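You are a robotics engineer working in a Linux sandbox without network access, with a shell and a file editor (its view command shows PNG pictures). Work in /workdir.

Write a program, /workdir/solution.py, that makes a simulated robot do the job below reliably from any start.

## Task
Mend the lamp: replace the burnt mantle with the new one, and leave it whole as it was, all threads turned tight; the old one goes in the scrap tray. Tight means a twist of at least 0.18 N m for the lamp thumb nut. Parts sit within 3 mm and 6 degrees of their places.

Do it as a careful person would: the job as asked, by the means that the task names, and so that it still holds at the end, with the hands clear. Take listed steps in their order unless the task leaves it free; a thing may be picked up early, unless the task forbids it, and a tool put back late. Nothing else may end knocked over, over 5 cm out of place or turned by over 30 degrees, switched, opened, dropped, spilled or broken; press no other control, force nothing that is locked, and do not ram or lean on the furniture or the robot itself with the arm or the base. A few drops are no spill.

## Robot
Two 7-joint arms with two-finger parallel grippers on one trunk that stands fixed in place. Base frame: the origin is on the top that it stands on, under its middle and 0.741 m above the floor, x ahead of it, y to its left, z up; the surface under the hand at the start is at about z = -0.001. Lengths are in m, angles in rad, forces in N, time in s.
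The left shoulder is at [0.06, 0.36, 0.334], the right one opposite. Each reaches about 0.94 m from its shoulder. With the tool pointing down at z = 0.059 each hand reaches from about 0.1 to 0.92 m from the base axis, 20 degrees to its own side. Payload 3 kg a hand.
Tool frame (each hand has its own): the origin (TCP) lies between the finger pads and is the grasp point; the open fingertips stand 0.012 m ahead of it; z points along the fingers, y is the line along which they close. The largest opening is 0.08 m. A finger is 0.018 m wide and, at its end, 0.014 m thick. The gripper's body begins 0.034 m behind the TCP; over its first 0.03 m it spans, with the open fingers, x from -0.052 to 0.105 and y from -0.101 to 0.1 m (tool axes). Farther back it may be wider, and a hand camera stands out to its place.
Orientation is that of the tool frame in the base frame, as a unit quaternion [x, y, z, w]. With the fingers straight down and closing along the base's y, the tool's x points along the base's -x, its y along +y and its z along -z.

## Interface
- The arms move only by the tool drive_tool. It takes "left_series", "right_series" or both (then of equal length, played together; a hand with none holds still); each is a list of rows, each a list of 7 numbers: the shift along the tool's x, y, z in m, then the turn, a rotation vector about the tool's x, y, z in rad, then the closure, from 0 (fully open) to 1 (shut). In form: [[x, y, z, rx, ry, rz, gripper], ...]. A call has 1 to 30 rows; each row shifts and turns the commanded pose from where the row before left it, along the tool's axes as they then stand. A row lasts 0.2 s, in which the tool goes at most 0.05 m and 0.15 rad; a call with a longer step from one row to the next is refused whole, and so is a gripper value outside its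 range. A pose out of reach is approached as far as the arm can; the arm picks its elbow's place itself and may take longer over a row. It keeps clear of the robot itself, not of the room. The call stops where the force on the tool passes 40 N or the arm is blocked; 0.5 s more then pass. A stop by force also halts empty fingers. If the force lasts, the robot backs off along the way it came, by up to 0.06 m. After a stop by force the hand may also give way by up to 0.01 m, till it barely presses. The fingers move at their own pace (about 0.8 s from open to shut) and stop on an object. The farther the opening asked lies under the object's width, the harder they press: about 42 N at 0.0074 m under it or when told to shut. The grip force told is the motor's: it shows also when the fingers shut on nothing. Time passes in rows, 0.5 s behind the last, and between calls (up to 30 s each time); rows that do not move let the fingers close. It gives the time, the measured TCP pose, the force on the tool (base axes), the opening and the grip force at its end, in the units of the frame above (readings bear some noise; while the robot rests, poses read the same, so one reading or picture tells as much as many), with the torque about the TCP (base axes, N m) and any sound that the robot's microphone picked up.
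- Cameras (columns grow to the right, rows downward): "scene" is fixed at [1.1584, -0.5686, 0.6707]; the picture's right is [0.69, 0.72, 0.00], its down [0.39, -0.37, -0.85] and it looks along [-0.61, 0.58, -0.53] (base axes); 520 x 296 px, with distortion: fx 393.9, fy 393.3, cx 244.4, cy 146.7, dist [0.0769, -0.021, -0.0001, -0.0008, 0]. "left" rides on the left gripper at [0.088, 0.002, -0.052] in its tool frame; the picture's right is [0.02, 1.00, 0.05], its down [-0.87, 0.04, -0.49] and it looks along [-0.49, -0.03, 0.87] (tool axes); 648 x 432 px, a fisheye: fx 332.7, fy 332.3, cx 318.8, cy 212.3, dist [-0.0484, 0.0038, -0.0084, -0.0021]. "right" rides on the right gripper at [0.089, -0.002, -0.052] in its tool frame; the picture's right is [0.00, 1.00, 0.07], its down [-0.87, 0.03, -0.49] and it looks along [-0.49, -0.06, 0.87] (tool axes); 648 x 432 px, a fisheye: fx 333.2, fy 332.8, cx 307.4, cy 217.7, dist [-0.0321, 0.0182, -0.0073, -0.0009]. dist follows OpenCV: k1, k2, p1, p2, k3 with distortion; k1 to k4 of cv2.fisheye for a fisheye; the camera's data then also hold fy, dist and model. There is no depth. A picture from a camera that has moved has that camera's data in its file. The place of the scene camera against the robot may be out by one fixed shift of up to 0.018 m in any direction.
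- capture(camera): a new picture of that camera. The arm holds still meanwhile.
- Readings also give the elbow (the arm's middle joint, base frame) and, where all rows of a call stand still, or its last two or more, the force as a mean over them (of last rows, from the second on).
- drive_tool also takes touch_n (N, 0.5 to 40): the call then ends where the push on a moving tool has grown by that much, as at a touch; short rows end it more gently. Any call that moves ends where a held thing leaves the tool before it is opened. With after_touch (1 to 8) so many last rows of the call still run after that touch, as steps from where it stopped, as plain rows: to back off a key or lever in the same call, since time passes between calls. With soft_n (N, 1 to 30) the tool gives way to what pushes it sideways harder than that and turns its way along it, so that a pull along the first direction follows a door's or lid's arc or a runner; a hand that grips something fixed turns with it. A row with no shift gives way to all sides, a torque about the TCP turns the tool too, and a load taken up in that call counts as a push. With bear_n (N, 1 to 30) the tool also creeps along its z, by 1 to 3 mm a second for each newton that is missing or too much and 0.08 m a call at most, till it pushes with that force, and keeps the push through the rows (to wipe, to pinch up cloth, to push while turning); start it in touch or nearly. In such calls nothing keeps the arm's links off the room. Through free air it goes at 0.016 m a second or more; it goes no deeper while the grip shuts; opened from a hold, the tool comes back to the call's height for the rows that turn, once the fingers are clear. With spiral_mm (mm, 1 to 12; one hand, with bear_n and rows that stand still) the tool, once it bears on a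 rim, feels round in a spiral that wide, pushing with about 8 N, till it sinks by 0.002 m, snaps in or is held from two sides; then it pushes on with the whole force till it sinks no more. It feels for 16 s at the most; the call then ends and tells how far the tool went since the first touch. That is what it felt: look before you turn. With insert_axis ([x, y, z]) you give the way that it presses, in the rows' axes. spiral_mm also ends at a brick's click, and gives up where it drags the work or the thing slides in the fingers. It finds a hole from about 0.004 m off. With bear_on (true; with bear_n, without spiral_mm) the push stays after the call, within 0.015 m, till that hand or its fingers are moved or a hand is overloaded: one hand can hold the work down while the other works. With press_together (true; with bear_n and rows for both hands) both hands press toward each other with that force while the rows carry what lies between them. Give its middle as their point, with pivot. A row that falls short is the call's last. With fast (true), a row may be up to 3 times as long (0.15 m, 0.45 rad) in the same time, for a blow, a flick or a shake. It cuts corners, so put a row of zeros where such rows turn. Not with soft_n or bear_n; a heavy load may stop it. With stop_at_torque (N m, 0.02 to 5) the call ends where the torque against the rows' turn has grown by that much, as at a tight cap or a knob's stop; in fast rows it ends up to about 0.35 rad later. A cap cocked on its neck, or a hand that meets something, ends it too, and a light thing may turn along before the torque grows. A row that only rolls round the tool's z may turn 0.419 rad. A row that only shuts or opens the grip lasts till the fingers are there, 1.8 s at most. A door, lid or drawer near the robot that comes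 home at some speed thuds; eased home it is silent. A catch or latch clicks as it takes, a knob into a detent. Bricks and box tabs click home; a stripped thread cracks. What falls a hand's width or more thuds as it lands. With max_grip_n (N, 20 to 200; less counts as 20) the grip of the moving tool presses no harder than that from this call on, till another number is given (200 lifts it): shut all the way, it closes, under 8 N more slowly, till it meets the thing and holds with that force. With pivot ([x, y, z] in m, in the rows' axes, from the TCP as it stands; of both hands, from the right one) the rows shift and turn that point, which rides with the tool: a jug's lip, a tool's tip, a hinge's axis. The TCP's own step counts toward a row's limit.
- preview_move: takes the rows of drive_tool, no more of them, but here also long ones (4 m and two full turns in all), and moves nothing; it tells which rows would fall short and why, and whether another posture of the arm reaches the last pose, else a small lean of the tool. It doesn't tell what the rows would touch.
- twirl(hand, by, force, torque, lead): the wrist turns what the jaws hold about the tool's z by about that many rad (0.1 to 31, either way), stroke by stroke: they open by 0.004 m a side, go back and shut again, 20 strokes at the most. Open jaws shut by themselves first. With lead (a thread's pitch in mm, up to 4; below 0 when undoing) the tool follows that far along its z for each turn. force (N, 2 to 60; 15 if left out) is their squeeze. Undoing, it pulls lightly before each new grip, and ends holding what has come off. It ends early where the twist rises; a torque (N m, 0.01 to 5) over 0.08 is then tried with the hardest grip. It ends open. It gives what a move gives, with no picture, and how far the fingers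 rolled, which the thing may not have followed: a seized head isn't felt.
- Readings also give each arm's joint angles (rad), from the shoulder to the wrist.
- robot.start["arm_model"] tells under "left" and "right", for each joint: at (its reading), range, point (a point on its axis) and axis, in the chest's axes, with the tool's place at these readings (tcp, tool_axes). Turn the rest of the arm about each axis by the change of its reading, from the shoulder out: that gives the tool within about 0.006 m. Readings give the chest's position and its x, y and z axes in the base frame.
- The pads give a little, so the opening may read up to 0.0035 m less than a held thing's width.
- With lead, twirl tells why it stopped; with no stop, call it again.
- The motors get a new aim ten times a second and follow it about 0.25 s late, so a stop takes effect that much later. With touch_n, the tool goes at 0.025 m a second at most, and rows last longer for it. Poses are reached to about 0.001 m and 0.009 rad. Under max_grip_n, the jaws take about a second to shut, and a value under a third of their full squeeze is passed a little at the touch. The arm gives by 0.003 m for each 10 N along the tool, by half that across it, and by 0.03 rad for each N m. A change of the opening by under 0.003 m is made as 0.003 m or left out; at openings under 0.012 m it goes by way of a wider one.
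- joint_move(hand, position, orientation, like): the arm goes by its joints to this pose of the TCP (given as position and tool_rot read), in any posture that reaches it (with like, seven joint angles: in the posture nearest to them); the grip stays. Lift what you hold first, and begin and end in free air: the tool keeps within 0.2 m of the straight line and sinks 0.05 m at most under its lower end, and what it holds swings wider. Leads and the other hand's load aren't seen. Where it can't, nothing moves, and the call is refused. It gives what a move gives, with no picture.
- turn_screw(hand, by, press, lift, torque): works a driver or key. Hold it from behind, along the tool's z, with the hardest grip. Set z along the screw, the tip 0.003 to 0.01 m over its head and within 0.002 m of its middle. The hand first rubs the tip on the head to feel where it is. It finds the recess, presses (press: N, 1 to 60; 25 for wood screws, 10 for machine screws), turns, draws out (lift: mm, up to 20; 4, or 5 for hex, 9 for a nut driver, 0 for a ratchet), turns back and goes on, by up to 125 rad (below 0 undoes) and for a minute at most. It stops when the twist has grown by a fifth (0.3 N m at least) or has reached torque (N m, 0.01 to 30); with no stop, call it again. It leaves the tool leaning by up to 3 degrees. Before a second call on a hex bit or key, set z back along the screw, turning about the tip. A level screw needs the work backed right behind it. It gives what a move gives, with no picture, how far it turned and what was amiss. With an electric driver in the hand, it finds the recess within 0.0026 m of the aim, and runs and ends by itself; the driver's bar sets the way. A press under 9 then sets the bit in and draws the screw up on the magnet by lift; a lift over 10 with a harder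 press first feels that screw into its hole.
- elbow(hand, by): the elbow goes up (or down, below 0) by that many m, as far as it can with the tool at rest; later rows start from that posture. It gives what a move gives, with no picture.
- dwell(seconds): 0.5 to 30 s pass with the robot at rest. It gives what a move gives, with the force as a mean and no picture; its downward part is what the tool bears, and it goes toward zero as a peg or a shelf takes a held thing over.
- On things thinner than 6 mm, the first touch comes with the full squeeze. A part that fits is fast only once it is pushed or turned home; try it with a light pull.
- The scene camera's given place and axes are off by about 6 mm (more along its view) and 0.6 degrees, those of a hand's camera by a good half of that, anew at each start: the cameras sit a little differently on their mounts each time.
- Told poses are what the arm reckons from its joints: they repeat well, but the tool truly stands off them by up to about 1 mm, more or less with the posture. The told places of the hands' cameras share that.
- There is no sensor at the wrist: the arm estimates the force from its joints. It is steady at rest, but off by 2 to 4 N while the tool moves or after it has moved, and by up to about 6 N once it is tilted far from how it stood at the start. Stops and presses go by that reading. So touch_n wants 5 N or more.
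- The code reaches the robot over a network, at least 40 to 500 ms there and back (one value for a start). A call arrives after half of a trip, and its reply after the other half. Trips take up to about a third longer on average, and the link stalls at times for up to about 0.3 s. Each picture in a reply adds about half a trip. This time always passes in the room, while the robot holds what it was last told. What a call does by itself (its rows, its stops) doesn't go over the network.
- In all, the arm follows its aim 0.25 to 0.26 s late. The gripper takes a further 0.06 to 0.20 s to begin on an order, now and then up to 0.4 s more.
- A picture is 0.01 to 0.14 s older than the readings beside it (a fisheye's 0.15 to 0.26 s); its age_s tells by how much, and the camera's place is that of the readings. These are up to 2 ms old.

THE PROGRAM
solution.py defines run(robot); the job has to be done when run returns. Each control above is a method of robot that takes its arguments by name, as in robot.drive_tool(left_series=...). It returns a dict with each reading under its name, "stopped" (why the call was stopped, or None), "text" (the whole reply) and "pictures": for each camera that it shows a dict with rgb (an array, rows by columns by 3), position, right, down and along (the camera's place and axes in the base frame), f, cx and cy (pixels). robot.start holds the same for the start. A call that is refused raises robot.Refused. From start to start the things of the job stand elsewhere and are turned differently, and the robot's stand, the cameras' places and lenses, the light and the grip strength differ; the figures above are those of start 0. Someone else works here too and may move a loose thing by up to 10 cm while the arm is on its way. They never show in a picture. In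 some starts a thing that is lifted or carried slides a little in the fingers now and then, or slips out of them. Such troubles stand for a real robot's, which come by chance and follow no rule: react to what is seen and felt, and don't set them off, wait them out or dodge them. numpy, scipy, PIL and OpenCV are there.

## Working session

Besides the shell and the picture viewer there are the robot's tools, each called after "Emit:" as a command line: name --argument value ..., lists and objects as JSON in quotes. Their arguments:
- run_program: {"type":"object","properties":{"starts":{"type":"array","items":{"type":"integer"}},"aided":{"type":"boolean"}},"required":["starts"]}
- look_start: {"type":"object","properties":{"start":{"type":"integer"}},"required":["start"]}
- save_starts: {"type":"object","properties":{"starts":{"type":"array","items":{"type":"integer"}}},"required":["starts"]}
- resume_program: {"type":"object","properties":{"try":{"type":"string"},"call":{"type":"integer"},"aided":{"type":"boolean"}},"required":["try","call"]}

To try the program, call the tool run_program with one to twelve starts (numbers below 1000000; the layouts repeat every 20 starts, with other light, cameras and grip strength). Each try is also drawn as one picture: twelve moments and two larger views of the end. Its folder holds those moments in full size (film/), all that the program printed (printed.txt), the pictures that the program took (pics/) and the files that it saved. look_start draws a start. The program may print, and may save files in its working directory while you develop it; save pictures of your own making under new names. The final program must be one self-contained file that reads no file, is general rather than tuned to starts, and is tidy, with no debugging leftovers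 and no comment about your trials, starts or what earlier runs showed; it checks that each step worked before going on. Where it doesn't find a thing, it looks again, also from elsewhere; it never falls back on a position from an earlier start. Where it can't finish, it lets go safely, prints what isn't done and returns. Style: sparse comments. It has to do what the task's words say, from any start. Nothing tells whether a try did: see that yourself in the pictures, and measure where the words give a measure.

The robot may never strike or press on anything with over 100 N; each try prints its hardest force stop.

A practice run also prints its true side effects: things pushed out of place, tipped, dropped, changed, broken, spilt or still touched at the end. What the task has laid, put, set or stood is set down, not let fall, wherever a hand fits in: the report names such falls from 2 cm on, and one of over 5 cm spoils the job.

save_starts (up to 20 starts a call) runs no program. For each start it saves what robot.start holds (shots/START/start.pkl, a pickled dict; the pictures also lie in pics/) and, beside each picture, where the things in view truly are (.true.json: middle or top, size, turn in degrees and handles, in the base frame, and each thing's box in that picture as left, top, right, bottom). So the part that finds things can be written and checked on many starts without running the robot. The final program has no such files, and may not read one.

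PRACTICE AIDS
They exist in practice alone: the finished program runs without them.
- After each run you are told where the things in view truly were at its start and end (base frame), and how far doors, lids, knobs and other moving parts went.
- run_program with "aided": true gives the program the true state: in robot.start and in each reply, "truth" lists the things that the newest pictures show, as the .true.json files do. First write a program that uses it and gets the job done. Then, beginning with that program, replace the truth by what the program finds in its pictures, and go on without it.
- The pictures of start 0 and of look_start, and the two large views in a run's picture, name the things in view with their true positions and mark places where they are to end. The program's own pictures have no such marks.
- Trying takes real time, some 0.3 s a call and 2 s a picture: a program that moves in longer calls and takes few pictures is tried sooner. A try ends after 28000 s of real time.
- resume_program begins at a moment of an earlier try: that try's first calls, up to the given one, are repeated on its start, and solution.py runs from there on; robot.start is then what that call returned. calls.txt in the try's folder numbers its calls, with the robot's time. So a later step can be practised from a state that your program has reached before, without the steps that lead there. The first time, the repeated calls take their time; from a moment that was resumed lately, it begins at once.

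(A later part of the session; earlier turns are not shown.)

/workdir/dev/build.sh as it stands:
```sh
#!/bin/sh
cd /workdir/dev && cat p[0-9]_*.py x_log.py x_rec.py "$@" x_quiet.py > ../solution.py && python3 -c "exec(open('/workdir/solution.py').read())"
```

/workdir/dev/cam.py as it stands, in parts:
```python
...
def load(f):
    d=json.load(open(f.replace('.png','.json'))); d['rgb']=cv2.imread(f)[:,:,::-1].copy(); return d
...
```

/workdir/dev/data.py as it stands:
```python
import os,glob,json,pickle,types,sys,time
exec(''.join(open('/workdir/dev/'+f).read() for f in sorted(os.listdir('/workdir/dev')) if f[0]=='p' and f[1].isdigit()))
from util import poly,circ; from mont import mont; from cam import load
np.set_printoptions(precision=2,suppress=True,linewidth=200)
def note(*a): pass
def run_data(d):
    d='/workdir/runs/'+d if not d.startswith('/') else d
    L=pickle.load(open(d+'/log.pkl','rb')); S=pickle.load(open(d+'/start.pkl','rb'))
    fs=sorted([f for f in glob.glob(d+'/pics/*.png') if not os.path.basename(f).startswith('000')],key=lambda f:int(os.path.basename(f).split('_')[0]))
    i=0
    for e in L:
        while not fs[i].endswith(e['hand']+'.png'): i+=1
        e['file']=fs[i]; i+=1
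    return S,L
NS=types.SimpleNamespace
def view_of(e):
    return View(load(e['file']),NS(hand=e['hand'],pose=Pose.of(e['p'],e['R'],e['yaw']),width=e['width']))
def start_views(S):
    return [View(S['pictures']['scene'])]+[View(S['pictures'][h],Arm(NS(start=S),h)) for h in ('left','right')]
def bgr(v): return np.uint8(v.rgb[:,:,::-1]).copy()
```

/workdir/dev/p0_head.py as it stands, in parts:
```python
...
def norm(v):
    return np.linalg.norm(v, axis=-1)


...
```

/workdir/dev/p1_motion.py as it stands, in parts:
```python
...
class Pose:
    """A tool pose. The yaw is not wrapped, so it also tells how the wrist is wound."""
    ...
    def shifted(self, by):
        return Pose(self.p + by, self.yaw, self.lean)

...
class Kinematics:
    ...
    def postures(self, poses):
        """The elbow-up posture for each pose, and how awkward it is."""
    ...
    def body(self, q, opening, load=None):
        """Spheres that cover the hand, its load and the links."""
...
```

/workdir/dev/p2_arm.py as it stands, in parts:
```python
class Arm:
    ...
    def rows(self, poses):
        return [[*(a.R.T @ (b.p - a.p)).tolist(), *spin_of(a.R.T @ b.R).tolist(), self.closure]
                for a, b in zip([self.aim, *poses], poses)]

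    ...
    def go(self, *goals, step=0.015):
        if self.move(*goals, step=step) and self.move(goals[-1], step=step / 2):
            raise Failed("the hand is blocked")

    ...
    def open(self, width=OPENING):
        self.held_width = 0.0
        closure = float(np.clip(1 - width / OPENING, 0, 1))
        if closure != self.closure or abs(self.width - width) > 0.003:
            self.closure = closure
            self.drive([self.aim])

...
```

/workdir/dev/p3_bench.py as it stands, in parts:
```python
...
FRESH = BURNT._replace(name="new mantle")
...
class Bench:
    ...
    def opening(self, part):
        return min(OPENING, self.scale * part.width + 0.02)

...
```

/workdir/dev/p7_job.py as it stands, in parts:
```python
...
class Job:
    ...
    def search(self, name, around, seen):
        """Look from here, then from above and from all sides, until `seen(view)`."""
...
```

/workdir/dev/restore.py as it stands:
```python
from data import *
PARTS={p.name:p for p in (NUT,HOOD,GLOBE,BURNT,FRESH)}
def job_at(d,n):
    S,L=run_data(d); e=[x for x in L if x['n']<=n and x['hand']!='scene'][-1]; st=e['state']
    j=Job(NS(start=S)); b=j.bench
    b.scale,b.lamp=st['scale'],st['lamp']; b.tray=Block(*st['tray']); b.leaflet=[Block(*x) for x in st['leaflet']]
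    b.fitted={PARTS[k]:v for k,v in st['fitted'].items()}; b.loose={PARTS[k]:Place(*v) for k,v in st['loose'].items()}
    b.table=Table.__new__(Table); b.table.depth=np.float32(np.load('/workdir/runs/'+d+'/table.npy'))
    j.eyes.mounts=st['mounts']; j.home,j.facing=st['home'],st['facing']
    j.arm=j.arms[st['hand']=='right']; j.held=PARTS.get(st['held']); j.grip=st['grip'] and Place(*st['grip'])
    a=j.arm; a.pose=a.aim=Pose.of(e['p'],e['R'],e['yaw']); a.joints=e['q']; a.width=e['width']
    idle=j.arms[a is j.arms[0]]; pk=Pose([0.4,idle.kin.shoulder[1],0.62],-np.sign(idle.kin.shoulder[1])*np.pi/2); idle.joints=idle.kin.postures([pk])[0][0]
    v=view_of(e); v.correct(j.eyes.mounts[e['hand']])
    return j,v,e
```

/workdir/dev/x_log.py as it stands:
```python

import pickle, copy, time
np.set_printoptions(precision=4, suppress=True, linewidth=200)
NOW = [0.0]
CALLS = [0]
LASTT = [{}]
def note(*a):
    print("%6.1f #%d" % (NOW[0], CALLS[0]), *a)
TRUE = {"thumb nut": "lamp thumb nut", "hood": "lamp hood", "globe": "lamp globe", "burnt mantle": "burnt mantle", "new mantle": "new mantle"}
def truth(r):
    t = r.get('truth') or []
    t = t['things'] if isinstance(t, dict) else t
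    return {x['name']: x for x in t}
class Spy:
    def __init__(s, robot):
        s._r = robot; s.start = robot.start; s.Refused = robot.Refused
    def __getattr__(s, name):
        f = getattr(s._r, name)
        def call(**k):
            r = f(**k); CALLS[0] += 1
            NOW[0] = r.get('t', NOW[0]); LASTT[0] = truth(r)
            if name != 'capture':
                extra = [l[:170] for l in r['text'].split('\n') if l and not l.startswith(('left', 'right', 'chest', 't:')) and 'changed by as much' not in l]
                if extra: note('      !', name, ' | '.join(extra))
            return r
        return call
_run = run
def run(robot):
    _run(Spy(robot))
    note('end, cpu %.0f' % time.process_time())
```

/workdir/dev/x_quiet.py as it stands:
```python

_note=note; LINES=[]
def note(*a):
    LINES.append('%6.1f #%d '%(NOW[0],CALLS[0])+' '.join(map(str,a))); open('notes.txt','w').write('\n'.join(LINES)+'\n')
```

```bash
cat /sys/fs/cgroup/memory.events /sys/fs/cgroup/memory.peak 2>/dev/null | tr '\n' ' '; dmesg 2>/dev/null | grep -i kill | tail -3; cd /workdir/runs; for s in 219 239; do echo == $s; grep -E "plan" 024_start$s/notes.txt | cut -c1-80; sed -n '/STEP fitting the new/,$p' 024_start$s/notes.txt | grep -v "every row" | cut -c1-250 | awk '!s[substr($0,12,60)]++' | head -18; done; echo == 237; grep plan 024_start237/notes.txt;  sed -n '/STEP scrapp/,$p' 024_start237/notes.txt | cut -c1-250 | sed -n '8,18p'; echo == 230; grep -B14 AGAIN 024_start230/notes.txt | cut -c1-130
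```

```text
== 219
  13.9 #11 plan left [0.0953 0.055  0.    ] 21.9 57.2
  13.9 #11 plan left [0.11 0.   0.  ] 22.0 2.1
  13.9 #11 plan left [ 0.0953 -0.055   0.    ] 22.0 1.2
  13.9 #11 plan right [0.0953 0.055  0.    ] 21.5 0.1
  13.9 #11 plan right [0.11 0.   0.  ] 21.5 0.1
  13.9 #11 plan right [ 0.0953 -0.055   0.    ] 21.6 0.1
 341.9 #198 STEP fitting the new mantle
 341.9 #199    choice 0 [ 9.4213  9.9526 10.4337]
 341.9 #200 travel [0.0688 0.2336 0.0736] yaw -1.09 [0.     1.0603 0.    ] gap 0.009 2
 347.8 #201 REFUSED it found no way there; nothing moved
 350.2 #203    part new mantle 0.71 [ 0.0665  0.2393 -0.0072] [0. 0. 1.]
 356.8 #208    hold new mantle 0.0 [4.4 1.9 0.3]
 359.4 #211    part new mantle 0.62 [ 0.0663  0.2396 -0.0066] [0. 0. 1.]
 359.4 #211 AGAIN new mantle
 359.4 #212    choice 0 [ 9.2445  9.757  10.0186]
 359.4 #213 travel [0.0675 0.2373 0.074 ] yaw -1.09 [0.     1.0603 0.    ] gap 0.005 1
 370.0 #220 end, cpu 95
== 239
  14.4 #11 plan left [0.0953 0.055  0.    ] 28.7 80.2
  14.4 #11 plan left [0.11 0.   0.  ] 28.8 2.3
  14.4 #11 plan left [ 0.0953 -0.055   0.    ] 28.8 1.4
  14.4 #11 plan right [0.0953 0.055  0.    ] 28.6 0.1
  14.4 #11 plan right [0.11 0.   0.  ] 28.6 0.1
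  14.4 #11 plan right [ 0.0953 -0.055   0.    ] 28.7 0.1
 361.0 #205 STEP fitting the new mantle
 361.0 #216    choice None [16.267  17.298  20.7172]
 361.0 #227 travel [0.0653 0.2435 0.0762] yaw -1.09 [0.     1.0603 0.    ] gap -0.001 2
 370.1 #228 REFUSED it found no way there; nothing moved
 381.0 #235 end, cpu 93
== 237
  13.8 #11 plan left [0. 0. 0.] 74.8 0.2
  13.8 #11 plan left [0.06 0.   0.  ] 85.4 16.6
  13.8 #11 plan left [ 0.052 -0.03   0.   ] 85.4 115.4
  13.8 #11 plan right [ 0.03  -0.052  0.   ] 22.2 0.1
  13.8 #11 plan right [-0.   -0.06  0.  ] 22.2 0.1
  13.8 #11 plan right [-0.03  -0.052  0.   ] 22.3 0.1
 347.1 #205    held burnt mantle 0.62 [ 1.6731 -0.0136 -0.3034] [-0.0004 -0.492 ]
 347.1 #205    lamp 0.50 [0.7789 0.    ] [ 0.024  -0.1736  0.      0.      0.    ]
 347.1 #206    choice 0 [11.875  19.4932 23.2894]
 347.1 #207 travel [0.8374 0.0644 0.0807] yaw 3.05 [0.6    0.4854 0.    ] gap 0.025 2
 354.3 #208 REFUSED it found no way there; nothing moved
 357.4 #210    ASTRAY [ 0.6934 -0.1429  0.4178] [0.08  0.942 0.178 0.471 0.508 2.145 1.206] [ 0.4245  1.2971  0.1683  0.9013  0.4484  0.2437 -3.0354]
 357.4 #210 travel [0.8374 0.0644 0.0807] yaw 3.05 [0.6    0.4854 0.    ] gap 0.025 1
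 357.4 #210 REFUSED it found no way there; nothing moved
 360.2 #212    ASTRAY [ 0.6829 -0.1374  0.3927] [0.044 0.92  0.473 0.565 0.091 2.117 1.03 ] [ 0.4245  1.2971  0.1683  0.9013  0.4484  0.2437 -3.0354]
 361.2 #213    elbow [0.044 0.92  0.473 0.565 0.091 2.119 1.03 ]
 361.2 #213 travel [0.8374 0.0644 0.0807] yaw 3.05 [0.6    0.4854 0.    ] gap 0.025 1
== 230
 341.6 #191    choice 0 [0.1223 0.1257 0.1332]
 341.6 #192       ! preview_move every row is in reach
 341.6 #192 travel [0.2927 0.2611 0.2305] yaw -0.39 [-0.      0.7835  0.    ] gap 0.018 2
 348.6 #195    held new mantle 0.81 [ 0.7365 -0.2215 -1.393 ] [-0.0021  0.3103]
 348.6 #195    lamp 0.64 [0.8285 0.    ] [ 0.2463 -0.2363  0.      0.      0.    ]
 361.7 #198    touch 0.2 mm [ 0.7807 -0.2471] [-2.9 -3.3  1.6] 0.0233
 361.7 #199    held new mantle 0.37 [0.3255 0.0304 0.1879] [-0.0002 -0.363 ]
 361.7 #199    held new mantle 0.37 [0.3057 0.0279 0.2101] [-0.0004 -0.4239]
 361.7 #199    held new mantle 0.37 [0.3581 0.0247 0.1603] [-0.0006 -0.3532]
 361.7 #199    held new mantle 0.36 [0.3119 0.0285 0.2055] [-0.0002 -0.4781]
 361.7 #199    held new mantle 0.37 [0.3059 0.0246 0.1997] [-0.0003 -0.3643]
 361.7 #199    lamp 0.51 [0.6829 0.3041] [-0.1577  0.1055  0.      0.      0.    ]
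 361.7 #199    short 0.2 0
 365.3 #202    lamp 0.62 [0.8138 0.4585 0.3387] [-0.1055  0.1376 -0.232   0.0466  2.9935]
 365.3 #202 AGAIN new mantle
```

```bash
cd /workdir/runs; sed -n '/STEP fitting the new/,$p' 024_start219/notes.txt | grep preview | cut -c1-250 | head -3; sed -n '/STEP fitting the new/,$p' 024_start239/notes.txt | grep preview | cut -c1-250 | head -3; grep -B1 REFUSED 024_start23[01]/notes.txt | cut -c1-150; cd ../dev; ./py -c "
from restore import *
L=pickle.load(open('/workdir/runs/024_start219/log.pkl','rb'))
np.set_printoptions(precision=4)
for e in L[-2:]: print(e['n'],e['p'],e['q'])
j,v,e=job_at('024_start219',203); print(j.arm.kin.low,j.arm.kin.high)
"; cat > /tmp/body.py <<'E'
def pre(j, robot):
    a=j.arm; out=[]
    def pv(a,poses):
        return robot._r.preview_move(**{a.hand+'_series':a.rows(poses)})['text']
    a.go(a.aim.shifted([.015,-.04,0]))
    for yaw in (-1.4,-1.1,-0.9,-0.7):
        for lean in (0.9,1.06,1.2,1.35):
          for z in (0.024,0.034,0.075,0.13):
            P=np.array([0.067,0.27,z])
            g=Pose(P,yaw,lean)
            out.append((a.hand,P,yaw,lean,pv(a,[g.shifted([0,-.08,0]),g])))
    pickle.dump(out,open('pv.pkl','wb'))
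E
./py mk_resume.py 024_start219 203 /tmp/body.py
```

```text
 341.9 #199       ! preview_move every row is in reach
 341.9 #200       ! preview_move every row is in reach
024_start230/notes.txt- 300.7 #170 travel [ 0.386  -0.046   0.0782] yaw 3.06 [0.     0.7854 0.    ] gap 0.029 2
024_start230/notes.txt: 308.9 #171 REFUSED it found no way there; nothing moved
--
024_start231/notes.txt- 352.0 #235 travel [ 0.2881 -0.0894  0.1187] yaw -3.09 [0.     0.7854 0.    ] gap 0.018 2
024_start231/notes.txt: 356.3 #236 REFUSED it found no way there; nothing moved
203 [0.0706 0.232  0.0768] [1.286 0.524 0.176 2.203 2.337 0.679 0.271]
211 [0.0703 0.2315 0.1241] [1.269 0.403 0.208 2.243 2.288 0.62  0.363]
[-2.8623 -1.7279 -2.8623  0.1047 -2.8623 -0.576  -3.6477] [2.8623 1.7279 2.8623 3.0369 2.8623 3.1241 2.0769]
state of 203 pick_up/find
```

Emit:
resume_program --try "024_start219" --call 202

```text
start 219: the program ran to its end; ended at 360 s after 65 calls; force stops 0; side effects: none; picture: runs/025_start219/film.png
truly, at the start (base frame, m): paraffin lamp middle [0.188, 0.129, 0.085], turned -62.0 degrees; new mantle middle [0.067, 0.24, 0.013], turned 2.0 degrees; lamp globe middle [0.184, 0.137, 0.106], turned -62.0 degrees; lamp hood middle [0.184, 0.137, 0.151], turned -62.0 degrees; lamp thumb nut middle [0.184, 0.137, 0.175], turned -73.0 degrees; burnt mantle middle [0.184, 0.137, 0.107], turned -62.0 degrees; scrap top [0.349, -0.1, -0.004], turned -92.0 degrees; leaflet middle [0.572, 0.272, 0.122], turned -104.0 degrees; scrap tray middle [0.349, -0.1, 0.006], turned -92.0 degrees
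truly, at the end (base frame, m): paraffin lamp middle [0.295, 0.128, 0.085], turned -59.0 degrees; new mantle middle [0.067, 0.24, 0.013], turned 2.0 degrees; lamp globe middle [0.548, -0.072, 0.027], turned -154.0 degrees; lamp hood middle [0.323, 0.313, 0.009], turned 17.0 degrees; lamp thumb nut middle [0.213, 0.002, 0.0], turned 43.0 degrees; burnt mantle middle [0.357, -0.105, 0.017], turned -95.0 degrees; scrap top [0.349, -0.1, -0.004], turned -92.0 degrees; scrap tray middle [0.349, -0.1, 0.006], turned -92.0 degrees
```

```bash
cd /workdir/dev && cat ../runs/025_start219/printed.txt; sed -n 198,210p ../runs/024_start219/calls.txt | tr '\n' ';'; cat > /tmp/a.py <<'E'
from restore import *
import re
j,v,e=job_at('024_start219',203); a=j.arm; b=j.bench
for n,(h,P,yaw,lean,t) in enumerate(pickle.load(open('/workdir/runs/025_start219/pv.pkl','rb'))):
    if n%4==0: print('\n%.1f %.2f'%(yaw,lean),end=' ')
    m=re.search(r"\(row (\d): (.*?); short by ([\d.]+) m",t)
    if not m: print(' ok',end=''); continue
    p=Pose(P-[0,float(m.group(3)),0],yaw,lean)
    q,eff=a.kin.postures([p]); mm,r=a.kin.body(q,b.opening(FRESH)); mm=mm[0]
    g=norm(mm[:,:2]-[0.06,0.36])-r; f=g[:6].min(); g[:6]=1; i=g.argmin()
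    print(' | r%s %s y%d f%d %d(%d z%d)'%(m.group(1),m.group(2)[-4:],1e3*p.p[1],1e3*f,1e3*g[i],i,1e3*mm[i,2]),end='')
E
./py /tmp/a.py
```

```text
198 342.4 s capture;199 343.7 s preview_move;200 344.1 s preview_move;201 347.8 s joint_move;202 350.2 s drive_tool;203 350.6 s capture;204 351.6 s drive_tool;205 352.4 s drive_tool;206 353.3 s drive_tool;207 354.1 s drive_tool;208 356.8 s drive_tool;209 358.2 s drive_tool;210 359.4 s drive_tool;
-1.4 0.90  | r2 body y235 f125 109(20 z93) | r2 body y235 f124 109(20 z103) | r2 body y240 f113 100(20 z149) | r2 body y240 f107 92(20 z215)
-1.4 1.06  | r2 body y251 f119 115(20 z86) | r2 body y240 f133 128(20 z95) | r2 body y240 f130 126(20 z137) | r2 body y240 f108 104(20 z235)
-1.4 1.20  | r1 body y262 f112 107(18 z0) | r2 body y241 f137 127(18 z9) | r2 body y241 f137 127(18 z52) | r2 body y241 f107 117(20 z233)
-1.4 1.35  | r1 body y252 f115 110(18 z2) | r1 body y258 f110 104(18 z11) | r2 body y241 f132 120(18 z56) | r2 body y241 f132 118(18 z120)
-1.1 0.90  | r2 body y233 f106 95(20 z128) | r2 body y231 f108 97(20 z138) | r2 body y230 f109 98(20 z179) | r2 body y231 f108 97(20 z234)
-1.1 1.06  | r2 body y244 f95 99(20 z129) | r2 body y230 f109 113(20 z139) | r2 body y231 f108 112(20 z180) | r2 body y231 f108 112(20 z235)
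-1.1 1.20  | r2 body y242 f97 115(20 z127) | r2 body y231 f108 126(20 z137) | r2 body y231 f108 126(20 z178) | r2 body y231 f108 126(20 z233)
-1.1 1.35  | r2 body y239 f100 132(20 z123) | r2 body y231 f108 140(20 z133) | r2 body y231 f108 140(20 z174) | r2 body y232 f107 139(20 z229)
-0.9 0.90  | r2 body y232 f101 97(20 z128) | r2 body y225 f108 104(20 z138) | r2 body y224 f109 105(20 z179) | r2 body y225 f108 104(20 z234)
-0.9 1.06  | r2 body y236 f97 107(20 z129) | r2 body y224 f109 119(20 z139) | r2 body y224 f109 119(20 z180) | r2 body y225 f108 118(20 z235)
-0.9 1.20  | r2 body y235 f98 120(20 z127) | r2 body y225 f108 130(20 z137) | r2 body y225 f108 130(20 z178) | r2 body y225 f108 130(20 z233)
-0.9 1.35  | r2 body y233 f100 133(18 z36) | r2 body y225 f108 139(18 z46) | r2 body y225 f108 139(18 z87) | r2 body y225 f108 139(18 z142)
-0.7 0.90  | r2 body y230 f98 101(20 z128) | r2 body y220 f108 111(20 z138) | r2 body y220 f108 111(20 z179) | r2 body y220 f108 111(20 z234)
-0.7 1.06  | r2 body y230 f98 112(20 z129) | r2 body y220 f108 121(18 z60) | r2 body y220 f108 121(18 z101) | r2 body y220 f108 121(18 z156)
-0.7 1.20  | r2 body y229 f99 117(18 z43) | r2 body y220 f108 124(18 z53) | r2 body y220 f108 124(18 z94) | r2 body y220 f108 124(18 z149)
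-0.7 1.35  | r2 body y227 f101 121(18 z36) | r2 body y220 f108 126(18 z46) | r2 body y221 f107 126(18 z87) | r2 body y221 f107 126(18 z142)
```

```bash
cd /workdir/dev; ls -la; cat build.sh; wc -l p*.py x_*.py
```

```text
total 388
drwxr-xr-x 2 agent agent  4096 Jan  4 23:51 .
drwxr-xr-x 8 agent agent  4096 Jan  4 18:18 ..
-rw-r--r-- 1 agent agent  2817 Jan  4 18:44 base.py
-rw-r--r-- 1 agent agent   438 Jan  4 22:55 brief.py
-rwxr-xr-x 1 agent agent   154 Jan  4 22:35 build.sh
-rw-r--r-- 1 agent agent  1718 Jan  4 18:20 cam.py
-rw-r--r-- 1 agent agent  1084 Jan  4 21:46 data.py
-rw-r--r-- 1 agent agent  1090 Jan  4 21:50 e1.py
-rw-r--r-- 1 agent agent    80 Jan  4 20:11 e2.py
-rw-r--r-- 1 agent agent   685 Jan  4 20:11 ed.py
-rw-r--r-- 1 agent agent  1130 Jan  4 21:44 gold.pkl
-rw-r--r-- 1 agent agent  1849 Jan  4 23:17 mk_resume.py
-rw-r--r-- 1 agent agent   822 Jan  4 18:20 mont.py
-rw-r--r-- 1 agent agent 20313 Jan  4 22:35 old_job.txt
-rw-r--r-- 1 agent agent  1236 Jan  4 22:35 p0_head.py
-rw-r--r-- 1 agent agent  6924 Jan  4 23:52 p1_motion.py
-rw-r--r-- 1 agent agent  9122 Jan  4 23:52 p2_arm.py
-rw-r--r-- 1 agent agent  5573 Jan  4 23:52 p3_bench.py
-rw-r--r-- 1 agent agent  8058 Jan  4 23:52 p4_view.py
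-rw-r--r-- 1 agent agent  7017 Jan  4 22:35 p5_fit.py
-rw-r--r-- 1 agent agent 13390 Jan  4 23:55 p6_eyes.py
-rw-r--r-- 1 agent agent 25062 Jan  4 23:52 p7_job.py
-rwxr-xr-x 1 agent agent    67 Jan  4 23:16 py
-rw-r--r-- 1 agent agent  1057 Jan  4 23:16 restore.py
-rw-r--r-- 1 agent agent 85245 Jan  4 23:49 surveys.pkl
-rw-r--r-- 1 agent agent   919 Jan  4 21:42 t1.py
-rw-r--r-- 1 agent agent  1147 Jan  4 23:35 t10.py
-rw-r--r-- 1 agent agent   525 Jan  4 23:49 t11.py
-rw-r--r-- 1 agent agent  1002 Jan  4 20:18 t19.py
-rw-r--r-- 1 agent agent  1056 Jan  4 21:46 t2.py
-rw-r--r-- 1 agent agent  1803 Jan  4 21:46 t3.py
-rw-r--r-- 1 agent agent   724 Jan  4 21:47 t4.py
-rw-r--r-- 1 agent agent  1592 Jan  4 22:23 t5.py
-rw-r--r-- 1 agent agent   358 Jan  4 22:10 t6.py
-rw-r--r-- 1 agent agent  2147 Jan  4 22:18 t7.py
-rw-r--r-- 1 agent agent   350 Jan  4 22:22 t8.py
-rw-r--r-- 1 agent agent  1541 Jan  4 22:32 t9.py
-rw-r--r-- 1 agent agent  4057 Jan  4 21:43 t_bundle.py
-rw-r--r-- 1 agent agent   728 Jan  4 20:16 t_mast.py
-rw-r--r-- 1 agent agent  1631 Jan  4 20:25 t_plan.py
-rw-r--r-- 1 agent agent  1506 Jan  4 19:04 t_reach.py
-rw-r--r-- 1 agent agent  1723 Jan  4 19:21 t_reach2.py
-rw-r--r-- 1 agent agent   838 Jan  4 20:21 t_table.py
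-rw-r--r-- 1 agent agent  1074 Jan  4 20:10 t_tray.py
-rw-r--r-- 1 agent agent   625 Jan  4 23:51 tight.py
-rw-r--r-- 1 agent agent   713 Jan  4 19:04 util.py
-rw-r--r-- 1 agent agent  1108 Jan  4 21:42 vis.py
-rw-r--r-- 1 agent agent  3525 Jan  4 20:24 x_aided.py
-rw-r--r-- 1 agent agent  1153 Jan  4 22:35 x_log.py
-rw-r--r-- 1 agent agent   159 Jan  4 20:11 x_quiet.py
-rw-r--r-- 1 agent agent  1345 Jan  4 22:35 x_rec.py
-rw-r--r-- 1 agent agent 26714 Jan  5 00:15 x_res.py
#!/bin/sh
cd /workdir/dev && cat p[0-9]_*.py x_log.py x_rec.py "$@" x_quiet.py > ../solution.py && python3 -c "exec(open('/workdir/solution.py').read())"
    59 p0_head.py
   150 p1_motion.py
   192 p2_arm.py
   134 p3_bench.py
   160 p4_view.py
   141 p5_fit.py
   281 p6_eyes.py
   554 p7_job.py
    54 x_aided.py
    30 x_log.py
     5 x_quiet.py
    22 x_rec.py
    33 x_res.py
  1815 total
```

```bash
cd /workdir/dev; cat p0*.py p1*.py
```

```text
"""Replace the burnt mantle of a paraffin lamp."""

import itertools
import time
from collections import namedtuple
from contextlib import suppress
from functools import cached_property, partial

import cv2
import numpy as np
from scipy import ndimage
from scipy.optimize import least_squares
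from scipy.sparse.csgraph import dijkstra
from scipy.spatial.transform import Rotation

UP = np.array([0.0, 0.0, 1.0])
DOWNWARD = np.diag([-1.0, 1.0, -1.0])
OPENING = 0.08
FINGERTIP = np.array([0.009, 0.0, 0.012])
SLANT = np.pi / 4


class Failed(Exception):
    """A step cannot be completed."""


class Lost(Exception):
    """The fingers do not have the part that they should hold."""


def spin(vector):
    return Rotation.from_rotvec(vector).as_matrix()


def spin_of(matrix):
    return Rotation.from_matrix(matrix).as_rotvec()


def norm(v):
    return np.linalg.norm(v, axis=-1)


def unit(v):
    v = np.asarray(v, float)
    return v / (norm(v)[..., None] + 1e-12)


def wrap(angle):
    return (angle + np.pi) % (2 * np.pi) - np.pi


def heading(angle):
    angle = np.asarray(angle, float)
    return np.stack([np.cos(angle), np.sin(angle), 0 * angle], -1)


def at_height(point, z):
    return np.array([point[0], point[1], z])


# ---------------------------------------------------------------- motion

class Pose:
    """A tool pose. The yaw is not wrapped, so it also tells how the wrist is wound."""

    def __init__(self, p, yaw, lean=0.0):
        self.p = np.array(p, float)
        self.yaw = float(yaw)
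        self.lean = np.array([0.0, lean, 0.0] if np.isscalar(lean) else lean, float)
        self.R = spin(self.yaw * UP) @ DOWNWARD @ spin(self.lean)

    @classmethod
    def of(cls, p, R, near):
        yaw = near + wrap(np.arctan2(-R[0, 1], R[1, 1]) - near)
        return cls(p, yaw, spin_of((spin(yaw * UP) @ DOWNWARD).T @ R))

    def shifted(self, by):
        return Pose(self.p + by, self.yaw, self.lean)

    def raised(self, by):
        return self.shifted(by * UP)

    def toward(self, other, t):
        return Pose(self.p + t * (other.p - self.p), self.yaw + t * (other.yaw - self.yaw),
                    self.lean + t * (other.lean - self.lean))

    def line_to(self, other, step=0.04, turn=0.14):
        angle = abs(other.yaw - self.yaw) + norm(other.lean - self.lean)
        n = int(np.ceil(max(1, norm(other.p - self.p) / step, angle / turn)))
        return [self.toward(other, (i + 1) / n) for i in range(n)]


class Post(namedtuple("Post", "foot radius top")):
    """An upright cylinder to keep clear of."""

    def distance(self, points):
        side = norm(points[..., :2] - np.asarray(self.foot)[:2]) - self.radius
        over = points[..., 2] - self.top
        return np.hypot(side.clip(0), over.clip(0)) + np.maximum(side, over).clip(max=0)


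class Block(namedtuple("Block", "middle axes half")):
    """A box to keep clear of."""

    def distance(self, points):
        out = np.abs((points - self.middle) @ self.axes) - self.half
        return norm(out.clip(0)) + out.max(-1).clip(max=0)


class Balls(namedtuple("Balls", "middles radii")):
    """Spheres to keep clear of."""

    def distance(self, points):
        return (norm(points[..., None, :] - self.middles) - self.radii).min(-1)


def clearance(middles, radii, obstacles):
    gap = np.ones(middles.shape[:-2])
    for obstacle in obstacles:
        gap = np.minimum(gap, (obstacle.distance(middles) - radii).min(-1))
    return gap


class Kinematics:
    """Postures of one arm, for many tool poses at once."""

    # Spheres over the hand (x, y, z, radius in the tool frame) and over the forearm
    # (back from the wrist, to the side, radius).
    HAND = np.array(
        [[0, y, z, 0.012] for y in (-0.007, 0, 0.007) for z in (0, -0.02)]
        + [[0, y, z, 0.024] for y in np.linspace(-0.08, 0.08, 7) for z in (-0.055, -0.085)]
        + [[0.09, 0, -0.055, 0.02], [0.055, 0, -0.07, 0.012], [-0.033, 0, -0.056, 0.021],
           [0, 0, -0.13, 0.047], [0, 0, -0.19, 0.052], [0, 0, -0.24, 0.052],
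           [0, -0.06, -0.125, 0.033], [0, 0.06, -0.125, 0.033]])
    FINGERS = 6
    FOREARM = np.array([[0, 0, 0.06], [0, 0.07, 0.06], [0.07, 0.09, 0.038], [0.12, 0.085, 0.038],
                        [0.18, 0.05, 0.05], [0.22, 0, 0.06], [0.29, 0, 0.06]])

    def __init__(self, start, hand):
        model = start["arm_model"][hand]
        chest, axes = np.array(start["chest position"]), np.array(start["chest axes"])
        self.at = np.array(model["at"])
        self.low, self.high = np.array(model["range"]).T
        self.points = np.array(model["point"]) @ axes + chest
        self.axes = unit(np.array(model["axis"]) @ axes)
        self.tcp = np.array(model["tcp"]) @ axes + chest
        self.tool = spin(spin_of((np.array(model["tool_axes"]) @ axes).T))
        self.shoulder = self.points[0]
        self.mirror = np.sign(self.axes[0, 2])

    def forward(self, q):
        R, t = np.tile(np.eye(3), (len(q), 1, 1)), np.zeros((len(q), 3))
        points, axes = [], []
        for point, axis, angle in zip(self.points, self.axes, (q - self.at).T):
            points.append(R @ point + t)
            axes.append(R @ axis)
            K = np.cross(np.eye(3), axis)
            angle = angle[:, None, None]
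            R = R @ (np.eye(3) + np.sin(angle) * K + (1 - np.cos(angle)) * (K @ K))
            t = points[-1] - R @ point
        return np.stack(points, 1), np.stack(axes, 1), R @ self.tcp + t, R @ self.tool

    def approach(self, q, p, R, rounds=3):
        """Move the postures q toward the poses; gives them with what is left to go."""
        for i in range(rounds + 1):
            points, axes, tcp, tool = self.forward(q)
            error = np.hstack([p - tcp, 0.2 * spin_of(R @ tool.transpose(0, 2, 1))])
            if i == rounds:
                return q, norm(error)
            Jt = np.concatenate([np.cross(axes, tcp[:, None] - points), 0.2 * axes], 2)
            J = Jt.transpose(0, 2, 1)
            rest = -0.3 * q * np.eye(7)[2]
            wanted = error[..., None] - J @ rest[..., None]
            change = rest + (Jt @ np.linalg.solve(J @ Jt + 1e-4 * np.eye(6), wanted))[..., 0]
            change /= np.maximum(1, np.abs(change).max(1, keepdims=True) / 0.3)
            q = np.clip(q + change, self.low, self.high)

    def bearing(self, p):
        return np.arctan2(p[..., 1] - self.shoulder[1], p[..., 0] - self.shoulder[0])

    def postures(self, poses):
        """The elbow-up posture for each pose, and how awkward it is."""
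        p, yaw, lean = (np.array([getattr(pose, key) for pose in poses]) for key in ("p", "yaw", "lean"))
        q = np.tile([0, 0.3, 0, 2.0, 0, np.pi - 2.3, 0], (len(poses), 1))
        q[:, 0], q[:, 6] = self.mirror * self.bearing(p), self.mirror * (self.bearing(p) - yaw)
        origin = self.forward(q)[2]
        for t in (0.2, 0.4, 0.6, 0.8, 1, 1, 1):
            R = spin(yaw[:, None] * UP) @ DOWNWARD @ spin(t * lean)
            q, miss = self.approach(q, origin + t * (p - origin), R)
        return q, self.strain(q) + miss / 0.0005

    def strain(self, q):
        """Grows near joint limits, a stretched elbow and a straight wrist."""
        margin = np.minimum(q - self.low, self.high - q)
        return (((0.45 - margin).clip(0) / 0.25) ** 2).sum(1) \
            + ((1.2 - np.abs(q[:, 3])).clip(0) / 0.5) ** 2 \
            + ((0.6 - q[:, 5]).clip(0) / 0.5) ** 2 + 0.2 * q[:, 2] ** 2

    def body(self, q, opening, load=None):
        """Spheres that cover the hand, its load and the links."""
        points, axes, tcp, tool = self.forward(q)
        spheres = self.HAND.copy() if load is None else np.vstack([self.HAND, np.column_stack(load)])
        spheres[:self.FINGERS, 1] += np.sign(spheres[:self.FINGERS, 1]) * opening / 2
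        hand = tcp[:, None] + spheres[:, :3] @ tool.transpose(0, 2, 1)
        forearm = points[:, 5:6] + self.mirror * (self.FOREARM[:, 1:2] * axes[:, 5:6]
                                                  - self.FOREARM[:, :1] * axes[:, 4:5])
        return (np.concatenate([hand, forearm, points[:, 3:4]], 1),
                np.concatenate([spheres[:, 3], self.FOREARM[:, 2], [0.1]]))
```

```bash
cd /workdir/dev; cat p2*.py p3*.py
```

```text
class Arm:
    """One arm, driven through absolute poses."""

    def __init__(self, robot, hand):
        self.robot, self.hand = robot, hand
        self.kin = Kinematics(robot.start, hand)
        self.closure = self.held_width = 0.0
        self.read(robot.start)

    def read(self, reply, expected=None):
        def get(name):
            return np.array(reply[f"{self.hand}_{name}"])

        self.joints, self.force, self.torque = get("joint angles"), get("wrist_force"), get("wrist_torque")
        self.width = float(get("width"))
        wound = self.kin.bearing(get("position")) - self.kin.mirror * self.joints[6]
        self.pose = Pose.of(get("position"), Rotation.from_quat(get("tool_rot")).as_matrix(), wound)
        # The aim is the commanded pose that rows start from; readings pull it back slowly.
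        self.aim = self.pose
        if expected is not None and not reply["stopped"] and self.is_at(expected):
            self.aim = Pose.of(expected.p, expected.R, self.pose.yaw).toward(self.pose, 0.3)
        return reply["stopped"]

    def is_at(self, pose, within=0.003):
        return norm(self.pose.p - pose.p) < within and norm(spin_of(self.pose.R.T @ pose.R)) < 10 * within

    def call(self, control, expected=None, **arguments):
        stopped = self.read(control(**arguments), expected)
        if self.held_width and "left the tool" in (stopped or ""):
            self.shut()
        if self.width < self.held_width - 0.007:
            raise Lost
        return stopped

    def rows(self, poses):
        return [[*(a.R.T @ (b.p - a.p)).tolist(), *spin_of(a.R.T @ b.R).tolist(), self.closure]
                for a, b in zip([self.aim, *poses], poses)]

    def drive(self, poses, **options):
        """Go through the poses, one row each; gives the reason of a stop, if any."""
        rows = self.rows(poses)
        for i in range(0, len(rows), 30):
            series = {f"{self.hand}_series": rows[i:i + 30]}
            stopped = self.call(self.robot.drive_tool, poses[i:i + 30][-1], **series, **options)
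            if stopped:
                return stopped
        return None

    def move(self, *goals, step=0.04, turn=0.14, **options):
        legs = [a.line_to(b, step, turn) for a, b in zip([self.aim, *goals], goals)]
        return self.drive(list(itertools.chain(*legs)), **options)

    def go(self, *goals, step=0.015):
        if self.move(*goals, step=step) and self.move(goals[-1], step=step / 2):
            raise Failed("the hand is blocked")

    def settle(self, goal, within=0.0003):
        for _ in range(3):
            if norm((goal.p - self.pose.p)[:2]) < within and self.is_at(goal, 0.001):
                return None
            self.aim = self.aim.toward(self.pose, 0.4)
            stopped = self.move(goal, step=0.02)
            if stopped:
                return stopped
        return None

    def roll(self, angle, pace, advance=0.0, **options):
        """Turn about the tool's own axis, clockwise seen from above."""
        n = int(abs(angle) / pace) + 1
        start = self.aim
        return self.drive([Pose.of(start.p + t * advance * start.R[:, 2], start.R @ spin(t * angle * UP),
                                   start.yaw - t * angle) for t in np.arange(1, n + 1) / n], **options)

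    def open(self, width=OPENING):
        self.held_width = 0.0
        closure = float(np.clip(1 - width / OPENING, 0, 1))
        if closure != self.closure or abs(self.width - width) > 0.003:
            self.closure = closure
            self.drive([self.aim])

    def shut(self, squeeze=20):
        self.closure = 1.0
        self.drive([self.aim], max_grip_n=squeeze)

    def body(self):
        middles, radii = self.kin.body(self.joints[None], self.width)
        points, axes = (found[0] for found in self.kin.forward(self.joints[None])[:2])
        upper_arm = [points[1] + 0.065 * axes[1], points[1] - 0.065 * axes[1], (points[1] + points[3]) / 2]
        return Balls(np.vstack([middles[0], upper_arm]), np.append(radii, [0.07] * 3))

    def yaws(self, point, step=0.15):
        """The yaws that the wrist can be wound to over a point; a leaning tool gets a little farther."""
        windings = np.arange(self.kin.low[6] - 0.9, self.kin.high[6] + 0.9, step)
        return self.kin.bearing(point) - self.kin.mirror * windings

    def reaches(self, pose):
        series = {f"{self.hand}_series": self.rows(self.aim.line_to(pose, 1, 1.5))}
        with suppress(self.robot.Refused):
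            return "no clear posture" not in self.robot.preview_move(**series)["text"]
        return True

    def lift_elbow(self):
        if abs(self.joints[2]) > 0.3:
            with suppress(self.robot.Refused):
                self.call(self.robot.elbow, self.aim, hand=self.hand, by=0.3)
            note("   elbow", self.joints)  # DEV

    def swing(self, pose, posture):
        try:
            return self.call(self.robot.joint_move, hand=self.hand, position=pose.p.tolist(), like=posture.tolist(),
                             orientation=Rotation.from_matrix(pose.R).as_quat().tolist())
        except self.robot.Refused:
            import sys; note("REFUSED", sys.exc_info()[1])  # DEV
            return self.move(pose)

    def route(self, goal, obstacles, load=None):
        """Poses and postures along the cheapest way to the goal, and the least clearance on it."""
        start = self.pose
        poses = [start, goal] + [end.raised(h) for end in (start, goal) for h in (0.05, 0.12, 0.2, 0.3)]
        for t, turn, z, out in itertools.product((0, 0.5, 1), (0, 0.5, 1), (0.3, 0.43), (-0.12, 0, 0.12)):
            p, turned = start.toward(goal, t).p, start.toward(goal, turn)
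            poses.append(Pose(at_height(p, z) + out * heading(self.kin.bearing(p)), turned.yaw, turned.lean))
        q, effort = self.kin.postures(poses)
        q[0] = self.joints
        gaps = clearance(*self.kin.body(q, self.width, load), obstacles)
        costs = 0.25 + 0.25 * np.abs(q[:, None] - q).max(-1) + crowding(gaps) + effort * (0.5 + effort)
        checked = {}
        while True:
            before, path = dijkstra(costs, indices=0, return_predecessors=True)[1], [1]
            while path[0]:
                path.insert(0, before[path[0]])
            legs = list(zip(path, path[1:]))
            if all(leg in checked for leg in legs):
                return [(poses[j], q[j]) for _, j in legs], min(checked[leg] for leg in legs) - min(gaps[0], 0)
            for i, j in set(legs) - set(checked):
                along = np.linspace(q[i], q[j], 4 + int(np.abs(q[i] - q[j]).max() / 0.06))
                gap = clearance(*self.kin.body(along, self.width, load), obstacles)
                tcp = self.kin.forward(along)[2]
                strays = norm(tcp - np.linspace(tcp[0], tcp[-1], len(tcp))).max() > 0.16 \
                    or tcp[:, 2].min() < tcp[[0, -1], 2].min() - 0.035
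                costs[i, j] += 1e3 * strays + crowding(gap.min()) - crowding(gaps[[i, j]].min()) \
                    + 0.03 * crowding(gap).sum()
                checked[i, j] = gap.min()


def crowding(gap):
    return ((0.05 - gap).clip(0) / 0.02) ** 2 + ((0.015 - gap).clip(0) / 0.004) ** 2 \
        + 3 * (0.1 - gap).clip(0)


Choice = namedtuple("Choice", "pose cost sweep")


class Options:
    """Poses to choose from, each reached from `lift` straight above."""

    def __init__(self, arm, poses, lift, opening, ground):
        self.arm, self.poses = arm, poses
        kin = arm.kin
        q, self.effort = kin.postures(poses)
        self.detour = 0.05 * np.abs(q - arm.joints).max(1)
        p, R = np.array([pose.p for pose in poses]), np.array([pose.R for pose in poses])
        bodies = []
        for height in np.linspace(0, lift, 1 + int(np.ceil(lift / 0.035))):
            q, miss = kin.approach(q, p + height * UP, R)
            self.effort = np.maximum(self.effort, kin.strain(q) + miss / 0.0005)
            middles, self.radii = kin.body(q, opening)
            bodies.append(middles)
        self.middles = np.stack(bodies, 1)
        over_ground = clearance(bodies[0][:, kin.FINGERS:], self.radii[kin.FINGERS:], ground)
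        self.effort += ((0.012 - over_ground).clip(0) / 0.003) ** 2

    def gaps(self, obstacles):
        return clearance(self.middles, self.radii, obstacles).min(1)

    def costs(self, obstacles):
        return self.effort + self.detour + crowding(self.gaps(obstacles))

    def best(self, obstacles):
        costs = self.costs(obstacles)
        i = np.argmin(costs)
        sweep = Balls(self.middles[i].reshape(-1, 3), np.tile(self.radii, self.middles.shape[1]))
        return Choice(self.poses[i], costs[i], sweep)

    def choose(self, obstacles):
        gaps = self.gaps(obstacles)
        poses = [self.poses[i] for i in np.argsort(self.costs(obstacles))[:12] if gaps[i] > -0.008]
        if not poses:
            raise Failed("there is no room for the hand")
        note("   choice", next((i for i, p in enumerate(poses) if self.arm.reaches(p)), None), np.sort(self.costs(obstacles))[:3])  # DEV
        return next(filter(self.arm.reaches, poses), poses[0])

# ---------------------------------------------------------------- the lamp and the bench

# Proportions at scale 1. A part is gripped `depth` under its top, where it is `width` wide,
# with the tool leaning by `lean`; `seat` is the height of its foot on the lamp, and
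# `tilts` are the angles at which it can come to rest on the table.
Part = namedtuple("Part", "name height radius width depth lean seat tilts")
NUT = Part("thumb nut", 0.014, 0.013, 0.0255, 0.0015, 0.0, 0.1728, (0, 90, 180))
HOOD = Part("hood", 0.0317, 0.04, 0.0365, 0.005, 0.0, 0.1412, (0, 124))
GLOBE = Part("globe", 0.0688, 0.028, 0.0557, 0.009, SLANT, 0.0781, (0,))
BURNT = Part("burnt mantle", 0.041, 0.0126, 0.0245, 0.012, SLANT, 0.093, (0, 90))
FRESH = BURNT._replace(name="new mantle")
REACH_IN = 0.003
ROD_TOP = 0.1836
LEAD = 0.00114 / (2 * np.pi)
TRAY = np.array([0.062, 0.049, 0.0135])


class Place(namedtuple("Place", "foot axis", defaults=[UP])):
    """Where a round thing is."""

    def seen_from(self, pose):
        return Place((self.foot - pose.p) @ pose.R, self.axis @ pose.R)

    def carried_by(self, pose):
        return Place(pose.p + pose.R @ self.foot, pose.R @ self.axis)


def between(a, b):
    """The shortest turn from one direction to another."""
    axis = np.cross(a, b) + [0, 1e-7, 0]
    return unit(axis) * np.arctan2(norm(axis), a @ b)


def upright_pose(grip, foot, yaw):
    """The pose that stands a thing, held at `grip` in the tool frame, on `foot`."""
    pose = Pose(foot, yaw, between(grip.axis, -UP))
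    return pose.shifted(-pose.R @ grip.foot)


def awkwardness(part, grip):
    """How far a grip is from the lean that the part is fitted with."""
    return abs(between(grip.axis, -UP)[1] - part.lean)


class Bench:
    """What is known about the things on the table."""

    def __init__(self):
        self.scale = 1.07
        self.table = self.lamp = self.tray = self.leaflet = None
        # Fitted parts with how far they are from their seats, loose ones with their places.
        self.fitted = {part: np.zeros(3) for part in (BURNT, GLOBE, HOOD, NUT)}
        self.loose = {}

    def on_table(self, point):
        return at_height(point, self.lamp[2])

    def over_tray(self, point):
        return self.tray.distance(at_height(point, self.tray.middle[2])) < -0.005

    def floor(self, point):
        return self.lamp[2] + 0.0035 * self.over_tray(point)

    def seat(self, part):
        return self.lamp + self.scale * part.seat * UP + self.fitted.get(part, 0)

    def rod_top(self):
        return self.lamp[2] + self.scale * ROD_TOP

    def slack(self):
        return self.fitted[NUT][2]

    def middle(self, part, place):
        return place.foot + self.scale * part.height / 2 * place.axis

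    def is_aside(self, part):
        return part in self.loose

    def is_scrapped(self, part):
        return part in self.loose and self.over_tray(self.middle(part, self.loose[part]))

    def is_on_rod(self, part):
        return part in self.fitted

    def is_seated(self, part):
        return part in self.fitted and norm(self.fitted[part]) < 0.0028

    def grip_of(self, part):
        axis = np.array([np.sin(part.lean), 0, -np.cos(part.lean)])
        return Place(REACH_IN * UP - self.scale * (part.height - part.depth) * axis, axis)

    def opening(self, part):
        return min(OPENING, self.scale * part.width + 0.02)

    def bulk(self, part, place):
        height, radius = self.scale * part.height, self.scale * part.radius
        ball = min(radius, height / 2)
        round_about = heading(np.arange(6) * np.pi / 3) @ spin(between(UP, place.axis)).T
        middles = [place.foot + h * place.axis + (radius - ball) * round_about for h in (ball, height - ball)]
        return Balls(np.vstack(middles), np.full(12, 1.15 * ball))

    def lamp_bulk(self, foot=None):
        foot = self.lamp if foot is None else foot
        tiers = [(0.066, 0.06), (0.042, 0.087), (0.004, ROD_TOP)] \
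            + [(part.radius, part.seat + part.height) for part in self.fitted]
        return [Post(foot, self.scale * r, foot[2] + self.scale * z) for r, z in tiers]

    def fixtures(self):
        mast = spin([0, -0.22, 0])
        found = [*self.leaflet, Post((0, 0), 0.05, 0.11),
                 Block(0.1 * UP + 0.4 * mast[:, 2], mast, np.array([0.018, 0.018, 0.4]))]
        for y in (-0.36, 0.36):
            found += [Post((0.06, y), 0.06, 0.4), Post((0.05, y), 0.08, 0.06), Post((-0.01, y), 0.09, 0.06),
                      Block(np.array([0.04, y, -0.02]), np.eye(3), np.array([0.12, 0.1, 0.02]))]
        return found

    def ground(self):
        """What only the fingers may come near: the table, the tray and zones round the arms' feet."""
        return [Post((0, 0), 9.0, self.lamp[2]), self.tray] + [Post((0.06, y), 0.097, 0.25) for y in (-0.36, 0.36)]

    def obstacles(self, *but):
        return self.fixtures() + ([] if "lamp" in but else self.lamp_bulk()) \
            + ([] if "tray" in but else [self.tray]) \
            + [self.bulk(part, place) for part, place in self.loose.items() if part not in but]


def leaflet_blocks(front, yaw, width):
    """The leaning board and its base, from the middle of its front edge."""
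    along, back = heading(yaw), heading(yaw + np.pi / 2)
    slope = 0.866 * UP + 0.5 * back
    return [Block(front + 0.365 * width * slope, np.array([along, slope, np.cross(along, slope)]).T,
                  np.array([width / 2, 0.365 * width, 0.003])),
            Block(front + 0.229 * width * back, spin(yaw * UP), np.array([width / 2, 0.229 * width, 0.004]))]
```

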